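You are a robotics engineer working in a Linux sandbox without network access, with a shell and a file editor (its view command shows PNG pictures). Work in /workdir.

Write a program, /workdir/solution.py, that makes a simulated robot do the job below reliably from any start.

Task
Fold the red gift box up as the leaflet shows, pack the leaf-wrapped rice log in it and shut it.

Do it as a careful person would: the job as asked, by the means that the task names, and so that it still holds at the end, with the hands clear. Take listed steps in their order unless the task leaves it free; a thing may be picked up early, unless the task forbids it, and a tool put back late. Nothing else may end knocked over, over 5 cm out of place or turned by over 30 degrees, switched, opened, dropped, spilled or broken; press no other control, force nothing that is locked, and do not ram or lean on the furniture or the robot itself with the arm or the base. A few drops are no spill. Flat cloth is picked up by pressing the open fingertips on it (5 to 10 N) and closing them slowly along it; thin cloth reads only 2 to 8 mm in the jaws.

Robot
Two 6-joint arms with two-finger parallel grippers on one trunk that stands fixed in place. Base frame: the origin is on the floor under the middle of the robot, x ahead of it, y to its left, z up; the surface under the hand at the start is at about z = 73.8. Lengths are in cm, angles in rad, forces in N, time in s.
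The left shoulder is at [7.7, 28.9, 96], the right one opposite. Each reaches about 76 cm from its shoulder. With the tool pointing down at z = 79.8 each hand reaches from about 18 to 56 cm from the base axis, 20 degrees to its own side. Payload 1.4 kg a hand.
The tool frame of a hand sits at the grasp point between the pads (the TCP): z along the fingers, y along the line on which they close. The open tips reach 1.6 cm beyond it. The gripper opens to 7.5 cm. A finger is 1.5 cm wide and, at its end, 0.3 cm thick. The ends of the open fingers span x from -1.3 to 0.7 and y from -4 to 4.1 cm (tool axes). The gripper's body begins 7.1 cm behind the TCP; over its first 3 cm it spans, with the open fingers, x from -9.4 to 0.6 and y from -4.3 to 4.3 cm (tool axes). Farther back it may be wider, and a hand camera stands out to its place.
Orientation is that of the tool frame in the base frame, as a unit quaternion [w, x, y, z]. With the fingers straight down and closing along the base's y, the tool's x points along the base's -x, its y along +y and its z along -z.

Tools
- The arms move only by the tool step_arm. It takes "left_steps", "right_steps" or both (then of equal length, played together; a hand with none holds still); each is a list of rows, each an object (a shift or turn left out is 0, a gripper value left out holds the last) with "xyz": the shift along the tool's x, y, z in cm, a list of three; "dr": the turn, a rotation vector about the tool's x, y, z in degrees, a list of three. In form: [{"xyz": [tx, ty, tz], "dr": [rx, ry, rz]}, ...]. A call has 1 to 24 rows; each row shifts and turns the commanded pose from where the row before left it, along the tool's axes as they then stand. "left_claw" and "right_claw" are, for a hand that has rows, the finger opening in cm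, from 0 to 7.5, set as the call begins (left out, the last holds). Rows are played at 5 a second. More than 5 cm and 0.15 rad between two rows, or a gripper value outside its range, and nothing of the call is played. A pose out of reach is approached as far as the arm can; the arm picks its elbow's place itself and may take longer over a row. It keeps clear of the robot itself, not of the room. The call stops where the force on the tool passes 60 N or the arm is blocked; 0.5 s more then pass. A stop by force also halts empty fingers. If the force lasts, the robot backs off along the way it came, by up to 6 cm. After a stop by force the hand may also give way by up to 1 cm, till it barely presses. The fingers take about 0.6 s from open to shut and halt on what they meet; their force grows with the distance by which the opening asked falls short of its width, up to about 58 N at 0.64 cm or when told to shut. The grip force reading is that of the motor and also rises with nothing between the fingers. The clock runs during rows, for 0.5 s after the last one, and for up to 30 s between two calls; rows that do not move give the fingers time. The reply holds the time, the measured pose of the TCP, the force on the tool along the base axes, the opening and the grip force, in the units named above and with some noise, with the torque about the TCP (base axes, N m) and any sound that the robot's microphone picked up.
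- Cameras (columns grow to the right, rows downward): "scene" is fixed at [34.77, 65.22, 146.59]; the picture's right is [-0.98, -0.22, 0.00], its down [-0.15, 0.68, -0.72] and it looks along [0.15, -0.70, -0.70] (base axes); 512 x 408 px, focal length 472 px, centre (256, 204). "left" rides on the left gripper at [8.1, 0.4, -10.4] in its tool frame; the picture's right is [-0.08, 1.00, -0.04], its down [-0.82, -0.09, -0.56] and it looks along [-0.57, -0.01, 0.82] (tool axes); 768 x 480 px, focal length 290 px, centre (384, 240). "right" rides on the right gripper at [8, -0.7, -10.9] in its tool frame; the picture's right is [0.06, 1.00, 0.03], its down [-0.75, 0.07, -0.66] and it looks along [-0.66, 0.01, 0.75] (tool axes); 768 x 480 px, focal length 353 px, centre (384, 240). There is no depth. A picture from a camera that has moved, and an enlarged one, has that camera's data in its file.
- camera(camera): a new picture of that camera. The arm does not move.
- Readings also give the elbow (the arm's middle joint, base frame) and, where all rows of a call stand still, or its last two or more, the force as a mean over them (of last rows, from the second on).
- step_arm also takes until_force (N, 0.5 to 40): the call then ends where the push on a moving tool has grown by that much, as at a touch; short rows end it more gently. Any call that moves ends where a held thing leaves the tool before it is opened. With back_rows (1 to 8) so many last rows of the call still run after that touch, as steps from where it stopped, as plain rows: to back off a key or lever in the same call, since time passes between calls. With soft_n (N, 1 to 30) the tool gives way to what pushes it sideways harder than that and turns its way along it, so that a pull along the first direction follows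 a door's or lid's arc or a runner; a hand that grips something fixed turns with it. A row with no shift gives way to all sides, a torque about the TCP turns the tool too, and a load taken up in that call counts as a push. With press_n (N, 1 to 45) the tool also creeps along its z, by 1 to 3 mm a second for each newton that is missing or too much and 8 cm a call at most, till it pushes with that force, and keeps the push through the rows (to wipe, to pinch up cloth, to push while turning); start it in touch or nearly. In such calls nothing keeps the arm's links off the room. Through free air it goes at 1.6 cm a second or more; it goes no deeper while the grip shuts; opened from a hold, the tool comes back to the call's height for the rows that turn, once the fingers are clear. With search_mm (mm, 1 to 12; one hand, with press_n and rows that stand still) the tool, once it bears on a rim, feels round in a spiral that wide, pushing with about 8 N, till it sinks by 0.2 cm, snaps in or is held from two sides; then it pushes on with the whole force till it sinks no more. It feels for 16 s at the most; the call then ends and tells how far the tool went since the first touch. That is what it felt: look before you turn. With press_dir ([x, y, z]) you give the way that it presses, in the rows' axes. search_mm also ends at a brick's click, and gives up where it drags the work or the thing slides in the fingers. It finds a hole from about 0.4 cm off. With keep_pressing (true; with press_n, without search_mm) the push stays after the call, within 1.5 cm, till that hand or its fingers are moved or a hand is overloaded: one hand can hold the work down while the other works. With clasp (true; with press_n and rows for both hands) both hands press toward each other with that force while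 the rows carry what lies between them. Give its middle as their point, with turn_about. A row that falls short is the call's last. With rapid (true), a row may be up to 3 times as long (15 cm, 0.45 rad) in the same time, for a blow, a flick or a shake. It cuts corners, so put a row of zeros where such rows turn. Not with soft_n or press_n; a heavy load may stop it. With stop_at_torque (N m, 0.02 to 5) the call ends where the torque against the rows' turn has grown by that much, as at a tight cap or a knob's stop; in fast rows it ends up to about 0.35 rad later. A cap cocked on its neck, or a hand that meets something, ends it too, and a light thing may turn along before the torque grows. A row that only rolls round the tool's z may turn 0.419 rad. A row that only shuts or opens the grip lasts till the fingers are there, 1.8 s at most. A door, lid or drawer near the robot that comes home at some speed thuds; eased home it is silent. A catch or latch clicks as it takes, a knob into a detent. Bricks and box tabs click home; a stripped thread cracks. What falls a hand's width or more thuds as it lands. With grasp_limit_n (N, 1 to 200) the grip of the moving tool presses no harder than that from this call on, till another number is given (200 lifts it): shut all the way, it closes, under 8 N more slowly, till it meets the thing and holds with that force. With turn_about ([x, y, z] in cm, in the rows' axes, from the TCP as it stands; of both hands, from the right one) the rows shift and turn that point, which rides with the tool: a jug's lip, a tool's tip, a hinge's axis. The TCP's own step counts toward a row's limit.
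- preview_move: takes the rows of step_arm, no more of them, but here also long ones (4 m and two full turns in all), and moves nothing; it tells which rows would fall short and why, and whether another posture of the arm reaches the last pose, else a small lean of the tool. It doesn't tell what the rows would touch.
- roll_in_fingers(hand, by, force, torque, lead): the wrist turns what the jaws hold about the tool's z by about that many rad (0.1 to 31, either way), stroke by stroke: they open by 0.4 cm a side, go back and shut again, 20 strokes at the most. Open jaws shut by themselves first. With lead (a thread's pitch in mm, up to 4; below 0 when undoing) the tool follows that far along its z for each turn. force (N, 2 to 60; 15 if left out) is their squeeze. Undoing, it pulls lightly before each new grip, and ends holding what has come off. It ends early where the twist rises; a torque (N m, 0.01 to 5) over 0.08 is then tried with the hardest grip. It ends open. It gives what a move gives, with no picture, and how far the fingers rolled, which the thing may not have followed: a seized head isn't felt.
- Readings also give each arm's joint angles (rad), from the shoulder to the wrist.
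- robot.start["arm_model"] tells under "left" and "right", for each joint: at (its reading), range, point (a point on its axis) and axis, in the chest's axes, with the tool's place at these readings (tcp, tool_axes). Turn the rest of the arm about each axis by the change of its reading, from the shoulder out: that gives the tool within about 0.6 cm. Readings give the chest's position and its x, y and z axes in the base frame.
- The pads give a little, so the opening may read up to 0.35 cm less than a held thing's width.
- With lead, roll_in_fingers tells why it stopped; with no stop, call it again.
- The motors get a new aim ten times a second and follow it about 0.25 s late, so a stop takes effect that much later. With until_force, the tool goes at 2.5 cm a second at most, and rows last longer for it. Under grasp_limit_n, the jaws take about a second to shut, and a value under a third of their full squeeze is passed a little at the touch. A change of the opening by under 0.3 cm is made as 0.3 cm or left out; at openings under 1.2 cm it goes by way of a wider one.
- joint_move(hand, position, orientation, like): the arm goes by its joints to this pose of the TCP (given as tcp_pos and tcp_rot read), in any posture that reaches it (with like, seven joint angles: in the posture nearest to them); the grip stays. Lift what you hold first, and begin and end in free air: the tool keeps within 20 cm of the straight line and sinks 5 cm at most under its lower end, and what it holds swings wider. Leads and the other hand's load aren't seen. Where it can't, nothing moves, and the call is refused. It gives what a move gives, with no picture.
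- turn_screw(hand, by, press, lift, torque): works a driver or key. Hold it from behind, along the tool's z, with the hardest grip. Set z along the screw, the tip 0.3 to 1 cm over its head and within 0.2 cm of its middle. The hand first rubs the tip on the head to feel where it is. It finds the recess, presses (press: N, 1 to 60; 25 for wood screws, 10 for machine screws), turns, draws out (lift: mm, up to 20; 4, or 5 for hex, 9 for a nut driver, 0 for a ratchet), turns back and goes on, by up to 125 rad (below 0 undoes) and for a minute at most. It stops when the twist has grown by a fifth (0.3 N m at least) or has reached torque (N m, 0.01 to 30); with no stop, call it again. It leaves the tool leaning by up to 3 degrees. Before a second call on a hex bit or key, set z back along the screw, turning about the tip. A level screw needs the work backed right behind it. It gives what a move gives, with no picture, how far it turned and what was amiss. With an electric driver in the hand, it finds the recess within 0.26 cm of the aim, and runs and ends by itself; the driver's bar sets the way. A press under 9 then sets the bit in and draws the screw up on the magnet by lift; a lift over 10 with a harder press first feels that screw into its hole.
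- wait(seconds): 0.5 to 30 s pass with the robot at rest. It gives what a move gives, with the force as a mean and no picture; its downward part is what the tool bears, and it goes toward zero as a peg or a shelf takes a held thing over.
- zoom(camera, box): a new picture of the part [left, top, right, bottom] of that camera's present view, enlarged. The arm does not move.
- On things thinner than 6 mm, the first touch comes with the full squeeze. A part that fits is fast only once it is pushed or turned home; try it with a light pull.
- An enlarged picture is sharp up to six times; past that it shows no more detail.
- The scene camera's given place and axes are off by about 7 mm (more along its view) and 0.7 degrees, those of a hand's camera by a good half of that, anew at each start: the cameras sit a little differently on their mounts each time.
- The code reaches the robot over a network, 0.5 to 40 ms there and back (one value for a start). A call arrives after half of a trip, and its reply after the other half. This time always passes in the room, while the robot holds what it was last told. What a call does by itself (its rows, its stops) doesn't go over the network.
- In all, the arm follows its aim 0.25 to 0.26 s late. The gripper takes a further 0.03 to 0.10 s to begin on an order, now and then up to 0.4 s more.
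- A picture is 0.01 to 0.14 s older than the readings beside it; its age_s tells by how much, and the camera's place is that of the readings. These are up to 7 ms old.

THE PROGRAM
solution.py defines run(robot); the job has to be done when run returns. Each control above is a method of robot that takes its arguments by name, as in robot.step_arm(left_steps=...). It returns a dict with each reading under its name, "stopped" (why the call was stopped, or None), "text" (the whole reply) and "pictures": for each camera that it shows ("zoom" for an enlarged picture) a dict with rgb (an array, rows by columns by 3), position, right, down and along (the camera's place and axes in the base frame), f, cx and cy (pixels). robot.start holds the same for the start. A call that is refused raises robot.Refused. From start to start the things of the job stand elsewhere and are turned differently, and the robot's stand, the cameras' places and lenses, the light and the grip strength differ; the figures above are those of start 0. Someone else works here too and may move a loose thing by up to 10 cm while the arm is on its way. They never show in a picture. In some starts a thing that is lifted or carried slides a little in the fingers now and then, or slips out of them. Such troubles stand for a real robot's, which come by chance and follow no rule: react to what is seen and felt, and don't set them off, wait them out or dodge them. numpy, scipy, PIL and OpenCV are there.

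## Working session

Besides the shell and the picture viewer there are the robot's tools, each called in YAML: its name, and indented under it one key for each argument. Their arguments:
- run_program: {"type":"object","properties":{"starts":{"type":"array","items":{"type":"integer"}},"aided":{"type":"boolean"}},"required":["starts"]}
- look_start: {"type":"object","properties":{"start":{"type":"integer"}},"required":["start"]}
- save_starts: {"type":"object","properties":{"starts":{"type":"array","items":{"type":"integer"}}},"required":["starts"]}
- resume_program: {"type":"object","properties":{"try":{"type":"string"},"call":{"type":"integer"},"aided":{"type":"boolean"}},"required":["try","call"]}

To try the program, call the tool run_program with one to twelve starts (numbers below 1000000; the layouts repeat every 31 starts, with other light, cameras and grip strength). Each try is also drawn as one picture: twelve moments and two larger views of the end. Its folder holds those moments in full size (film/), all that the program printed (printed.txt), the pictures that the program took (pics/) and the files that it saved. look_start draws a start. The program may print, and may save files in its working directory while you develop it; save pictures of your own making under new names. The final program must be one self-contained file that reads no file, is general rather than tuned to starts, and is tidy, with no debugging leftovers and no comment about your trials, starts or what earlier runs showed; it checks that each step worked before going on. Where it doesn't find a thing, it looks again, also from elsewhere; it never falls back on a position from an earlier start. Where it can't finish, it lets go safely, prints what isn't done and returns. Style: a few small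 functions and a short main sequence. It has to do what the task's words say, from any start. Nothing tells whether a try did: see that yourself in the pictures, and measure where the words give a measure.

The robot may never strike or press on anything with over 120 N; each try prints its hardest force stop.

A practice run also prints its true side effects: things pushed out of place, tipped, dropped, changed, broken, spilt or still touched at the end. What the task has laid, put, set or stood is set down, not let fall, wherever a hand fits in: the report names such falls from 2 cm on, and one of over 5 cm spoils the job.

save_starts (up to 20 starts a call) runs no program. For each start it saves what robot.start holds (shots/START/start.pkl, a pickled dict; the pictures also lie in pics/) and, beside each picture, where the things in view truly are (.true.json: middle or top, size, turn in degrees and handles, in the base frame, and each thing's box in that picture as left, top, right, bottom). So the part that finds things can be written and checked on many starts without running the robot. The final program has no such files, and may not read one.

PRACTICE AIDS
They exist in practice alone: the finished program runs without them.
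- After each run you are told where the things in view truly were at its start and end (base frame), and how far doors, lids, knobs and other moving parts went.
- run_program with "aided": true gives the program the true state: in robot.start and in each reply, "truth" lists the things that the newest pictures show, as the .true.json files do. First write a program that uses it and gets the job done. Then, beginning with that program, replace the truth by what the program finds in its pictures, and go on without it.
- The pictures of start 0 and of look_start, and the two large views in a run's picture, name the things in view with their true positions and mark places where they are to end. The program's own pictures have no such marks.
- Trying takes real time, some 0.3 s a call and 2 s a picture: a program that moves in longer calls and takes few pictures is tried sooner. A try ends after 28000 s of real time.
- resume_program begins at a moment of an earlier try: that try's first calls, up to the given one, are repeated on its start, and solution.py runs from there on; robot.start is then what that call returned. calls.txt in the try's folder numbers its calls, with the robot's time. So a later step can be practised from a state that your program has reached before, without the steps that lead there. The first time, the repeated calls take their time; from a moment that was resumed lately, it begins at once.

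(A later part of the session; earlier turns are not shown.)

```bash
cd /workdir && cat $(ls -dt runs/*/ | head -1)log.txt | tr -d '[]()' | tr -s ' ' | cut -c1-160
```

```text
stroke 56.85 23.39 168.3 
 53.91, 24.1 , 0.59, -0.28, -0.09, -2.24, 8.0
 53.93, 22.25, 0.68, -1.63, -1.05, -1.64, 3.0
 52.03, 18.9 , 0.69, -2.6 , -0.8 , -1.65, 1.4
 49.17, 15.63, 0.68, -2.34, 0.05, -1.65, 3.5
 47.5 , 13.39, 0.64, -2.24, 0.47, -1.63, 5.1
 46.11, 11.19, 0.66, -2.35, 0.65, -1.69, 3.3
 44.55, 8.65, 0.69, -2.44, 0.92, -1.76, 2.0
 44.6 , 8.92, 0.62, -3.09, 1.5 , -2.33, 5.0
 44.5 , 8.74, 0.65, -3.24, 1.46, -2.36, 3.9
stroke 51.98 13.13 156.6 
 49.24, 14.32, 0.53, -0.29, 0.08, -2.13, 10.2
 49.23, 13.3 , 0.66, -1.69, -0.94, -1.62, 3.6
 47.46, 10.31, 0.69, -2.79, -0.33, -1.65, 3.5
 44.64, 8.35, 0.7 , -2.67, 0.2 , -1.66, 1.0
 44.52, 8.47, 0.67, -3.31, 1.12, -2.38, 2.5
 44.6 , 8.6 , 0.62, -3.39, 1.44, -2.32, 3.9
stroke 51.49 12.44 156.1 
 48.67, 13.48, 0.54, -0.2 , 0.26, -2.14, 11.4
 48.67, 12.83, 0.66, -1.38, -0.77, -1.62, 3.9
 47.23, 10.06, 0.68, -2.45, -0.15, -1.65, 2.6
 44.94, 8.39, 0.72, -2.65, 0.35, -1.68, 0.2
 44.64, 8.59, 0.63, -3.33, 1.21, -2.33, 2.6
 44.59, 8.65, 0.69, -3.51, 1.28, -2.39, 0.1
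stroke 50.87 11.62 155.6 
 41.4 , 25.27, 0.61, -0.12, -0.02, -2.11, 18.3, 54.81, 0.47, 0.36, -0.36, -0.12, -2.17, 6.3
 41.67, 25.23, 0.61, 1.4 , 0.34, -1.83, 16.7, 53.59, 0.16, 0.36, -1.3 , -0.98, -1.27, 1.1
 42.65, 25.06, 0.58, 2.7 , 0.6 , -1.82, 16.4, 50.33, -1.71, 0.42, -1.42, -1.05, -1.34, -0.5
 45.26, 24.72, 0.6 , 2.71, 0.92, -1.84, 14.1, 47.75, -2.86, 0.43, -1.68, -0.75, -1.36, -0.9
 47.08, 24.71, 0.44, 2.55, 0.61, -1.7 , 13.5, 45.32, -3.37, 0.44, -1.9 , -0.74, -1.38, -1.0
 47.15, 24.57, 0.38, 3.82, -0.28, -1.64, 15.6, 42.69, -3.72, 0.4 , -1.91, -0.67, -1.35, 1.2
 51.87, 22.87, 0.61, 1.41, -0.31, -1.89, 6.9, 40.37, -3.76, 0.41, -2.03, -0.6 , -1.37, 0.3
 53.57, 22.06, 0.59, -1.03, -0.94, -2.27, 7.6, 38.18, -3.32, 0.42, -2.23, -0.76, -1.38, 0.4
 53.41, 21.67, 0.67, -2.59, -1.19, -1.62, 2.4, 38.03, -3.36, 0.35, -3.03, -1.18, -2.06, 3.4
 51.84, 21.07, 0.72, -2.93, -0.75, -1.68, -0.2, 38.02, -3.36, 0.34, -3.06, -1.24, -2.05, 4.7
stroke 51.11 8.13 136.4 
 44.37, 23.43, 0.58, -0.12, 0.09, -2.11, 15.1, 53.35, -2.16, 0.36, -0.59, -0.12, -2.12, 4.4
 45.06, 23.43, 0.59, 1.03, 0.53, -1.72, 13.9, 52.07, -2.22, 0.45, -1.95, -0.36, -1.37, -0.8
 46.82, 23.45, 0.64, 0.42, 0.76, -1.8 , 14.7, 48.39, -2.89, 0.41, -2.06, -0.67, -1.34, 1.0
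 47.25, 23.22, 0.63, 0.39, 0.61, -1.79, 10.1, 45.72, -3.26, 0.4 , -2.27, -0.86, -1.34, 1.5
 47.86, 23.03, 0.63, 0.55, 0.44, -1.79, 10.9, 42.99, -3.43, 0.42, -2.3 , -0.96, -1.37, 0.8
 48.93, 22.6 , 0.63, 0.4 , -0.01, -1.79, 10.0, 40.43, -3.47, 0.39, -2.29, -0.88, -1.34, 0.9
 48.98, 22.55, 0.56, -0.45, -0.12, -2.17, 15.2, 40.02, -3.03, 0.35, -2.63, -1.64, -2.08, 4.0
 48.98, 22.44, 0.58, -0.52, -0.28, -2.15, 13.4, 40.5 , -3.65, 0.36, -2.43, -1.74, -2.09, 1.4
stroke 50.22 6.96 126.7 
 44.93, 22.98, 0.56, -0.06, 0.03, -2.1 , 14.9, 51.6 , -2.37, 0.34, -0.64, -0.06, -2.07, 6.0
 45.44, 22.93, 0.58, 1.11, 0.46, -1.71, 13.0, 50.62, -2.28, 0.45, -2.22, -0.09, -1.37, -1.5
 46.85, 22.94, 0.63, 0.64, 0.71, -1.78, 11.0, 46.59, -2.44, 0.39, -2.02, -0.44, -1.33, 1.2
 47.16, 22.73, 0.59, 0.41, 0.68, -1.86, 11.3, 44.21, -2.58, 0.44, -2.14, -0.66, -1.38, 0.0
 47.74, 22.58, 0.61, 0.61, 0.62, -1.77, 9.4, 41.67, -2.61, 0.43, -2.08, -0.74, -1.38, -1.7
 47.73, 22.67, 0.61, -0.23, 0.69, -2.23, 10.1, 41.63, -2.68, 0.37, -2.66, -1.26, -2.12, 3.1
 47.73, 22.57, 0.6 , -0.25, 0.55, -2.21, 12.2, 41.65, -2.7 , 0.38, -2.61, -1.29, -2.12, 4.1
TROUBLE enough 'run', 1470, 'stages', 1450, 'lay_ready', 1252, 'bring_blank', 918, 'drag', 1468
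```

```bash
cd /workdir && wc -l dev/*.py && cat mk.sh
```

```text
   281 dev/a_core.py
  1458 dev/all.py
   215 dev/b_flat.py
   164 dev/c_box.py
    70 dev/d_things.py
    98 dev/dbg.py
   192 dev/e_moves.py
   208 dev/f_fold.py
    89 dev/g_lid.py
   141 dev/h_steps.py
  2916 total
#!/bin/bash
# usage: mk.sh < experiment main
cd /workdir; cat dev/[a-z]_*.py dev/dbg.py > dev/all.py; cat dev/all.py - > solution.py; python3 -m py_compile solution.py
```

```bash
cd /workdir && cat dev/a_core.py
```

```text
import itertools
import re

import cv2
import numpy as np
from scipy.ndimage import map_coordinates
from scipy.optimize import least_squares, minimize
from scipy.spatial.distance import cdist
from scipy.spatial.transform import Rotation

TABLE_GUESS = 73.8
UP = np.array([0.0, 0.0, 1.0])
TIP = np.array([0.0, 0.0, 1.6])
JOINTS = [0, 1, 3, 4, 5, 6]
SAG = np.radians([0, 0.08, 0.06, 0.6, 0.7, 0.3])
STIFFNESS = np.array([80, 80, 80, 10, 10, 10])
FRICTION_LAG = np.array([6, 8, 10, 10, 6, 7]) / 1000


class Trouble(Exception):
    """A step did not work."""


# ---------------------------------------------------------------- geometry

def vec(*parts):
    return np.array(parts, float)


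def unit(v):
    v = np.asarray(v, float)
    return v / (np.linalg.norm(v, axis=-1, keepdims=True) + 1e-12)


def rot(v):
    return cv2.Rodrigues(np.asarray(v, float))[0]


def rotvec(R):
    return Rotation.from_matrix(R).as_rotvec()


def heading(deg):
    return vec(np.cos(np.radians(deg)), np.sin(np.radians(deg)), 0)


def attitude(camera, lean=0.0, toward=0.0, slant=0.0):
    """Tool axes: fingers down with the camera side at heading `camera`, the wrist swung to that side
    by `slant`, and then all swung by `lean` so that the fingers point toward heading `toward` (degrees)."""
    x = heading(camera)
    return (rot(np.cross(-UP, heading(toward)) * np.radians(lean)) @ rot(np.cross(UP, x) * np.radians(slant))
            @ np.c_[x, np.cross(-UP, x), -UP])


class View:
    """A picture with the place and axes of its camera."""

    def __init__(self, picture):
        self.rgb = picture["rgb"]
        self.smooth = cv2.GaussianBlur(self.rgb.astype(np.float32), (0, 0), 0.7)
        self.f = picture["f"]
        self.centre = vec(picture["cx"], picture["cy"]) - 0.5
        self.p = np.array(picture["position"], float)
        self.R = Rotation.from_matrix(np.c_[picture["right"], picture["down"], picture["along"]]).as_matrix()

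    def project(self, points, pose=None):
        p, R = pose or (self.p, self.R)
        d = (points - p) @ R
        return self.centre + self.f * d[..., :2] / np.maximum(d[..., 2:], 0.5)

    def ray(self, pixel):
        d = (np.asarray(pixel, float) - self.centre) / self.f
        return np.concatenate([d, np.ones(d.shape[:-1] + (1,))], -1) @ self.R.T

    def colours(self, pixels):
        at = [pixels[..., 1], pixels[..., 0]]
        return np.stack([map_coordinates(self.smooth[..., c], at, order=1, cval=np.nan) for c in range(3)], -1)


# -------------------------------------------------------------------- arms

class Arm:
    """One arm. `chain` is what the motors read; `tip` is where the fingertips
    truly are, in a frame that has the table top at z = 0."""

    def __init__(self, start, name):
        model, chest = start["arm_model"][name], np.array(start["chest position"])
        self.name, self.side = name, 1 if name == "left" else -1
        self.zero = np.array(model["at"])[JOINTS]
        self.limits = np.array(model["range"])[JOINTS]
        self.points = np.array(model["point"])[JOINTS] + chest
        self.axes = unit(np.array(model["axis"])[JOINTS])
        self.tool = np.array(model["tcp"]) + chest, Rotation.from_matrix(np.array(model["tool_axes"]).T).as_matrix()
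        eye = View(start["pictures"][name])
        self.mount = self.tool[1].T @ (eye.p - self.tool[0]), self.tool[1].T @ eye.R
        self.errors = np.zeros(15)
        self.sightings = []
        self.q = self.aim = self.zero

    def chain(self, q):
        R, t, points, axes = np.eye(3), np.zeros(3), [], []
        for axis, point, turn in zip(self.axes, self.points, q - self.zero):
            points.append(R @ point + t)
            axes.append(R @ axis)
            R = R @ rot(axis * turn)
            t = points[-1] - R @ point
        return R @ self.tool[0] + t, R @ self.tool[1], np.array(points), np.array(axes)

    def inverse(self, p, R, q):
        weight = vec(1, 1, 1, 20, 20, 20)
        for _ in range(60):
            at, axes_now, points, axes = self.chain(q)
            miss = np.r_[p - at, cv2.Rodrigues(R @ axes_now.T)[0].ravel()] * weight
            if np.linalg.norm(miss) < 0.003:
                break
            J = np.c_[np.cross(axes, at - points), axes].T * weight[:, None]
            step = np.linalg.solve(J.T @ J + np.eye(6), J.T @ miss)
            q = np.clip(q + step / max(1, abs(step).max() / 0.4), *self.limits.T)
        return q, np.linalg.norm(miss)

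    def sag(self, q):
        p, R, points, axes = self.chain(q)
        places = np.array([points[0], points[1:3].mean(0), points[2:4].mean(0), 0.2 * points[3] + 0.8 * points[4],
                           points[5] - 3.5 * R[:, 2], p + R @ [-4, 0, -9]])
        weights = vec(0, 14.4, 9.6, 4.6, 3.9, 6.9)
        levers = np.array([weights[j:] @ (places[j:] - points[j]) for j in range(6)]) / 100
        return SAG * (axes * np.cross(levers, -UP)).sum(1)

    def tip(self, q=None, errors=None, sag=None):
        q = self.q if q is None else q
        errors = self.errors if errors is None else errors
        p, R = self.chain(q + errors[:6] + (self.sag(q) if sag is None else sag))[:2]
        return p + errors[6:9] - TABLE_GUESS * UP + R @ TIP, R

    def eye_in_tool(self, errors):
        return self.mount[0] + errors[9:12] - TIP, rot(errors[12:]) @ self.mount[1]

    def eye(self, q, errors=None, sag=None):
        errors = self.errors if errors is None else errors
        (p, R), (at, axes) = self.tip(q, errors, sag), self.eye_in_tool(errors)
        return p + R @ at, R @ axes

    def reach(self, p, R, seed=None, margin=0.02):
        """Motor angles that put the fingertips at a pose, or None."""
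        seed = self.zero if seed is None else seed
        limits, self.limits = self.limits, self.limits + self.errors[:6, None]
        q, miss = self.inverse(p - R @ TIP + TABLE_GUESS * UP - self.errors[6:9], R, seed + self.errors[:6])
        self.limits = limits
        q = q - self.errors[:6]
        q = q - self.sag(q)
        inside = min((q - limits[:, 0]).min(), (limits[:, 1] - q).min())
        return q if miss < 0.05 and inside > margin and q[2] > 0.45 else None

    def swing(self, start, end):
        """Motor angles along the straight way of the joints."""
        count = 1
        while True:
            track = np.linspace(start, end, count + 1)
            poses = [self.chain(step)[:2] for step in track]
            size = max(max(np.linalg.norm(a[0] - b[0]) / 4.0, np.linalg.norm(rotvec(a[1].T @ b[1])) / 0.14)
                       for a, b in zip(poses, poses[1:]))
            if size <= 1:
                return list(track[1:])
            count = int(count * size) + 1

    def bulk(self, q):
        """Balls (centre and radius) that enclose the hand and the forearm."""
        p, R, points, _ = self.chain(q + self.errors[:6])
        half = self.opening / 2
        hand = np.array([(x, side * (half + y), z, r) for side in (1, -1) for x, y, z, r in (
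            (0, 0, 0.8, 0.9), (-1, 0, -1.4, 1.7), (-2.3, 0.3, -4.2, 2.6))]
            + [(-4.4, 0, -9, 5.6), (-4.4, 0, -15, 5), (8.5, 0, -11, 3.3), (3, 0, -13, 2.5)])
        balls = np.r_[np.c_[p + hand[:, :3] @ R.T, hand[:, 3]], np.c_[np.r_[np.linspace(*points[2:4], 5), points[4:5]], [5] * 6]]
        return balls + np.r_[self.errors[6:9] - TABLE_GUESS * UP, 0]

    def pressing(self, p, R, force, point=None):
        """The pose to aim at so that the soft arm, held back at (p, R), pushes with a force at a point."""
        q = self.reach(p, R, self.aim, 0.0)
        if q is None:
            return p, R
        tcp, axes_now, points, axes = self.chain(q)
        levers = tcp + axes_now @ TIP + (0 if point is None else point - p) - points
        return self.tip(q + (axes * np.cross(levers / 100, force)).sum(1) / STIFFNESS)


class Rig:
    """Both arms and the cameras."""

    def __init__(self, robot):
        self.robot = robot
        self.arms = self.left, self.right = [Arm(robot.start, name) for name in ("left", "right")]
        self.scene = View(robot.start["pictures"]["scene"])
        self.scene.p = self.scene.p - TABLE_GUESS * UP
        self.things = {}
        self.note(robot.start)

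    def note(self, reply):
        self.reply = reply
        for arm in self.arms:
            w, x, y, z = reply[arm.name + "_tcp_rot"]
            arm.q = arm.inverse(np.array(reply[arm.name + "_tcp_pos"]), Rotation.from_quat([x, y, z, w]).as_matrix(),
                                np.array(reply[arm.name + "_joint angles"])[JOINTS])[0]
            arm.force = np.array(reply[arm.name + "_contact_force"])
            arm.opening = reply[arm.name + "_grip_width"]

    def play(self, tracks, claws=None, **options):
        """Run each arm through its list of motor angles, one row each."""
        count = max(len(track) for track in tracks.values())
        for first in range(0, count, 24):
            call = dict(options)
            for arm, track in tracks.items():
                rows = call[arm.name + "_steps"] = []
                for i in range(first, min(first + 24, count)):
                    p, R = arm.chain(arm.aim)[:2]
                    arm.aim = track[min(i, len(track) - 1)]
                    to, axes = arm.chain(arm.aim)[:2]
                    rows.append({"xyz": (R.T @ (to - p)).tolist(), "dr": np.degrees(rotvec(R.T @ axes)).tolist()})
                if (claws or {}).get(arm) is not None:
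                    call[arm.name + "_claw"] = float(claws[arm])
            self.note(self.robot.step_arm(**call))
            why = self.reply["stopped"] or ""
            if why or "out of reach" in self.reply["text"]:
                for arm in self.arms:
                    if arm in tracks or arm.name in why:
                        self.anchor(arm)
                slip = re.search(r"row (\d+).*left the tool", why)
                rest = slip and {arm: track[first + int(slip[1]) - 1:] or track[-1:] for arm, track in tracks.items()}
                return slip and self.play({arm: arm.swing(arm.aim, t[0]) + t[1:] for arm, t in rest.items()}, claws, **options)
        return True

    def anchor(self, arm):
        """Rows are relative: after one was cut short, give the arm a known aim again."""
        arm.aim = np.clip(arm.q, *(arm.limits + [0.01, -0.01]).T)
        p, R = arm.chain(arm.aim)[:2]
        try:
            self.note(self.robot.joint_move(hand=arm.name, position=p.tolist(), like=np.insert(arm.aim, 2, 0).tolist(),
                                            orientation=np.roll(Rotation.from_matrix(R).as_quat(), 1).tolist()))
        except self.robot.Refused as refusal:
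            print(f"The {arm.name} arm's aim stays uncertain: {refusal}")

    def track(self, arm, poses, pace=2.5):
        """Motor angles along straight lines through fingertip poses, each joint leading by what friction holds it back."""
        q, track = arm.q, [arm.aim]
        p, R = arm.tip(arm.aim)
        for to, axes in poses:
            axes = R if axes is None else axes
            turn = rotvec(axes @ R.T)
            count = int(max(np.linalg.norm(to - p) / pace, np.linalg.norm(turn) / 0.13)) + 1
            for share in np.arange(1, count + 1) / count:
                before, q = q, arm.reach(p + (to - p) * share, rot(turn * share) @ R, q, margin=-0.02)
                if q is None:
                    raise Trouble(f"the {arm.name} hand cannot reach {np.round(to, 1)}")
                track += arm.swing(track[-1], np.clip(q + FRICTION_LAG * np.tanh((q - before) / 0.005), *arm.limits.T))
            p, R = to, axes
        return track[1:]

    def move(self, arm, poses, pace=2.5, claw=None, rest=0, **options):
        track = self.track(arm, poses, pace)
        return self.play({arm: track + track[-1:] * rest}, {arm: claw}, **options)

    def grip(self, arm, claw, rows=1, **options):
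        return self.play({arm: [arm.aim] * rows}, {arm: claw}, **options)

    def look(self, arm):
        view = View(self.robot.camera(camera=arm.name)["pictures"][arm.name])
        R = view.R @ arm.mount[1].T
        view.q = arm.inverse(view.p - R @ arm.mount[0], R, arm.q)[0]
        view.p, view.R = arm.eye(view.q)
        return view

    def overview(self, points=None):
        """The scene camera's picture, enlarged round the given points."""
        if points is None:
            view = View(self.robot.camera(camera="scene")["pictures"]["scene"])
        else:
            pixels, size = self.scene.project(points), self.scene.rgb.shape[1::-1]
            box = np.r_[np.clip(pixels.min(0) - 8, 0, np.subtract(size, 40)), np.clip(pixels.max(0) + 8, 40, size)]
            view = View(self.robot.zoom(camera="scene", box=[int(b) for b in box])["pictures"]["zoom"])
        view.p, view.R = self.scene.p, self.scene.R
        return view
```

```bash
cd /workdir && cat dev/e_moves.py
```

```text
# ------------------------------------------------------------ moving things

def posture(arm, p, R, margin=0.06):
    """Motor angles for a fingertip pose, tried from several rolls of the wrist, or None."""
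    for roll in (0, 1.4, -1.4):
        q = arm.reach(p, R, vec(0.5 * arm.side, 0.6, 1.7, 0.6, 1.57, roll), margin)
        if q is not None:
            return q
    return None


def clearance(rig, arm, postures):
    """For each posture, the least gap to the other arm, the things, the table and the robot's stand."""
    other = rig.arms[arm is rig.left]
    fixed = np.concatenate([other.bulk(other.q)] + list(rig.things.values()))
    gaps = []
    for balls in map(arm.bulk, postures):
        x, y, z, r = balls.T
        room = np.min([z, np.maximum(x - 17, z - 12), np.maximum(y + 29, z - 7)], axis=0)
        gaps.append((np.minimum(room, (cdist(balls[:, :3], fixed[:, :3]) - fixed[:, 3]).min(1)) - r).min())
    return np.array(gaps)


def home(arm):
    return vec(26, 27 * arm.side, 21), attitude(128 * arm.side, 26, -52 * arm.side)


def travel(rig, arm, goal, claw=None, rest=0):
    """Swing an arm to a posture by the shortest of a few ways that keeps clear of everything."""
    stops = [np.clip(q - [turn, lift, 0, -lift, 0, 0], *(arm.limits + [0.05, -0.05]).T)
             for q in (arm.aim, goal) for turn, lift in ((0, 0.25), (0, 0.55), (-0.35 * arm.side, 0.2))]
    stops.insert(3, posture(arm, *home(arm)))
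    ways = [np.array([arm.aim, *via, goal]) for count in range(4) for via in itertools.combinations(stops, count)]
    enough, best = min(1.5, *clearance(rig, arm, ways[0])) - 0.3, (-np.inf, None)
    for way in sorted(ways, key=lambda way: np.linalg.norm(np.diff(way, axis=0), axis=1).sum()):
        gap = clearance(rig, arm, np.linspace(way[:-1], way[1:], 12).reshape(-1, 6)).min()
        best = max(best, (gap, way), key=lambda found: found[0])
        if gap > enough:
            break
    track = [q for start, end in zip(best[1], best[1][1:]) for q in arm.swing(start, end)]
    if not rig.play({arm: track + [goal] * rest}, {arm: claw}):
        raise Trouble(f"the {arm.name} arm was stopped on its way")


def fly(rig, arm, pose, claw=None, rest=0):
    goal = posture(arm, *pose, 0.0)
    if goal is None:
        raise Trouble(f"the {arm.name} hand cannot reach {np.round(pose[0], 1)}")
    travel(rig, arm, goal, claw, rest)


def stand_by(rig, *arms):
    """Hands up and aside, their cameras on the work."""
    for arm in arms or rig.arms:
        if np.linalg.norm(arm.tip()[0] - home(arm)[0]) > 2:
            fly(rig, arm, home(arm), rest=2)


def pictures(rig, box):
    stand_by(rig)
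    return [rig.look(rig.left), rig.look(rig.right), rig.overview(box.edges())]


def lowest(p, R, opening):
    """Height of the hand's lowest corner."""
    corners = [(x, side * y, -back) for side in (1, -1) for x, y, back in (
        (0.6, opening / 2 + 0.2, 0), (-0.5, opening / 2 + 0.2, 0), (-10, 5, 7), (10.5, 2.5, 9.5), (-8, 3, 20))]
    return (p + np.array(corners) @ R.T)[:, 2].min()


def log_grip(log, pitch, tilt, flip, shift):
    axis = np.degrees(log[2])
    R = rot(heading(axis) * np.radians(tilt)) @ attitude(axis + flip, pitch, axis)
    p = laid(log, (shift, 0, LOG_RADIUS)) + 1.3 * R[:, 2]
    return p - R[:, 2] * max(0.5 - lowest(p, R, 6.0), 0) / -R[2, 2], R


def plan_carry(arm, log, goals, tilts, shift=0.0):
    """The most upright grip that reaches both the log and one of the goals."""
    ways = itertools.product((0, 10, 20, 30, 40, 45), (1, -1), range(-30, 31, 10), (0, 180))
    for pitch, sign, tilt, flip in sorted(ways, key=lambda way: way[0] + 1.6 * abs(way[2])):
        grips = []
        for options in ([(log, tilt)], [(goal + [0, 0, turn], end) for goal in goals for turn in (0, np.pi)
                                        for end in tilts if abs(end - tilt) <= 20]):
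            for place, roll in options:
                p, R = log_grip(place, sign * pitch, roll, flip, -sign * shift)
                if p[2] < 2.3 and all(posture(arm, p + lift * UP, R) is not None for lift in (0, 8)):
                    grips.append((p, R))
                    break
            else:
                break
        if len(grips) == 2:
            return grips
    return None


def spot_log(rig):
    """The log's place, from wherever it shows best."""
    for attempt in range(2):
        views = [rig.overview()] + [rig.look(arm) for arm in rig.arms if attempt]
        place, shown = max(filter(None, map(find_log, views)), key=lambda found: found[1], default=(None, 0))
        if shown > (0.4 if attempt else 0.8):
            return place
        stand_by(rig)
    raise Trouble("the log is not in sight")


def pick_log(rig, plans):
    """Take hold of the log softly, by the first of its plans that works. Returns the arm and its pose at the goal."""
    log = spot_log(rig)
    for _ in range(6):
        arm, grips = next((plan for plan in plans(log) if plan[1]), (None, None))
        if not grips:
            raise Trouble("the log is out of reach")
        p, R = grips[0]
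        fly(rig, arm, (p + 8 * UP, R), 7.5, rest=2)
        seen = find_log(rig.look(arm))
        before, log = log, seen[0] if seen and seen[1] > 0.7 else spot_log(rig)
        if np.linalg.norm(log[:2] - before[:2]) < 1.0 and abs(np.sin(log[2] - before[2])) < 0.12:
            p = p + np.r_[log[:2] - before[:2], 0]
            fly(rig, arm, (p + 8 * UP, R))
            rig.move(arm, [(p, R)], 1.5, rest=1)
            rig.grip(arm, 0, grasp_limit_n=4.5)
            if 3.5 < arm.opening < 5.4:
                return arm, grips[1]
            let_go(rig, arm, 7.5)
            log = spot_log(rig)
    raise Trouble("the log could not be gripped")


def let_go(rig, arm, opening):
    rig.grip(arm, opening, grasp_limit_n=200)
    rig.move(arm, [(arm.tip(arm.aim)[0] + 8 * UP, None)], 1.5)
    stand_by(rig, arm)


def put_log_aside(rig):
    """Move the log to its waiting place; from far off, draw it nearer first."""
    def plans(log):
        goals, tilts = [rig.log_spot + [0, 0, turn] for turn in (0, 0.25, -0.25)], (0, 10, -10, 20, -20)
        yield rig.right, plan_carry(rig.right, log, goals, tilts)
        for shift in (2, 4):
            yield rig.right, plan_carry(rig.right, log, [log - [8, 4, 0]], tilts, shift)
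            yield rig.left, plan_carry(rig.left, log, [vec(50, -3, log[2])], tilts, shift)

    for _ in range(5):
        if np.linalg.norm(spot_log(rig)[:2] - rig.log_spot[:2]) < 2.5:
            return
        arm, (p, R) = pick_log(rig, plans)
        rig.move(arm, [(arm.tip(arm.aim)[0] + 1.8 * UP, None), (p + 1.8 * UP, R), (p, R)], 1.2, rest=1)
        let_go(rig, arm, 6.5)
    raise Trouble("the log could not be put aside")


def spoke(box, centre, way):
    """The farthest point of the blank in a direction that a fingertip can safely press."""
    outline = laid(box.place, mirrored(OUTLINE) @ np.eye(2, 3))[:, :2].astype(np.float32)
    return next(far * way for far in range(14, 0, -1) if cv2.pointPolygonTest(outline, tuple((centre + far * way)[:2]), True) > 2.2)


def drag(rig, box, goal):
    """Slide the flat blank one stroke toward a place, under one fingertip, or under two to turn it."""
    start, end = box.at(3, 0), laid(goal, (3, 0, 0))
    both = np.linalg.norm(end - start) < 6
    turn = np.clip((goal[2] - box.place[2] + np.pi) % (2 * np.pi) - np.pi, -1.0, 1.0) * both
    spokes = ({arm: spoke(box, start, heading(90 * arm.side - np.degrees(turn) / 2)) for arm in rig.arms} if both
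              else {rig.left if start[1] > 0 else rig.right: 0 * UP})
    axes = {arm: attitude(145 * arm.side, 28, -45 * arm.side) for arm in spokes}
    lead = dict.fromkeys(spokes, -1.1 * UP)

    def target(arm, share):
        return start + (end - start) * share + rot(UP * turn * share) @ spokes[arm]

    for arm in spokes:
        fly(rig, arm, (target(arm, 0) + 5 * UP, axes[arm]), claw=0)
    for share in [*np.linspace(0, 1, 2 + int(np.linalg.norm(end - start) / 3 + 5 * abs(turn))), 1, 1]:
        rig.play({arm: rig.track(arm, [(target(arm, share) + lead[arm], axes[arm])], 1.5) for arm in spokes})
        for arm in spokes:
            lead[arm] = np.clip(lead[arm] + (target(arm, share) - arm.tip()[0]) * [0.8, 0.8, 0], -4.5, 4.5)
    rig.play({arm: rig.track(arm, [(arm.tip()[0] + lift * UP, None) for lift in (-0.8, 1, 6)], 1.5) for arm in spokes})


def bring_blank(rig, box, goal):
    for _ in range(12):
        if np.linalg.norm(box.place[:2] - goal[:2]) < 1.8 and np.cos(box.place[2] - goal[2]) > np.cos(0.08):
            return box
        drag(rig, box, goal)
        stand_by(rig)
        views = [rig.look(rig.left), rig.look(rig.right), rig.overview()]
        box = fit_box(Box(search_blank(*views)[0]), views, [], (12, 6, 3))
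    raise Trouble("the flat box could not be slid into reach")
```

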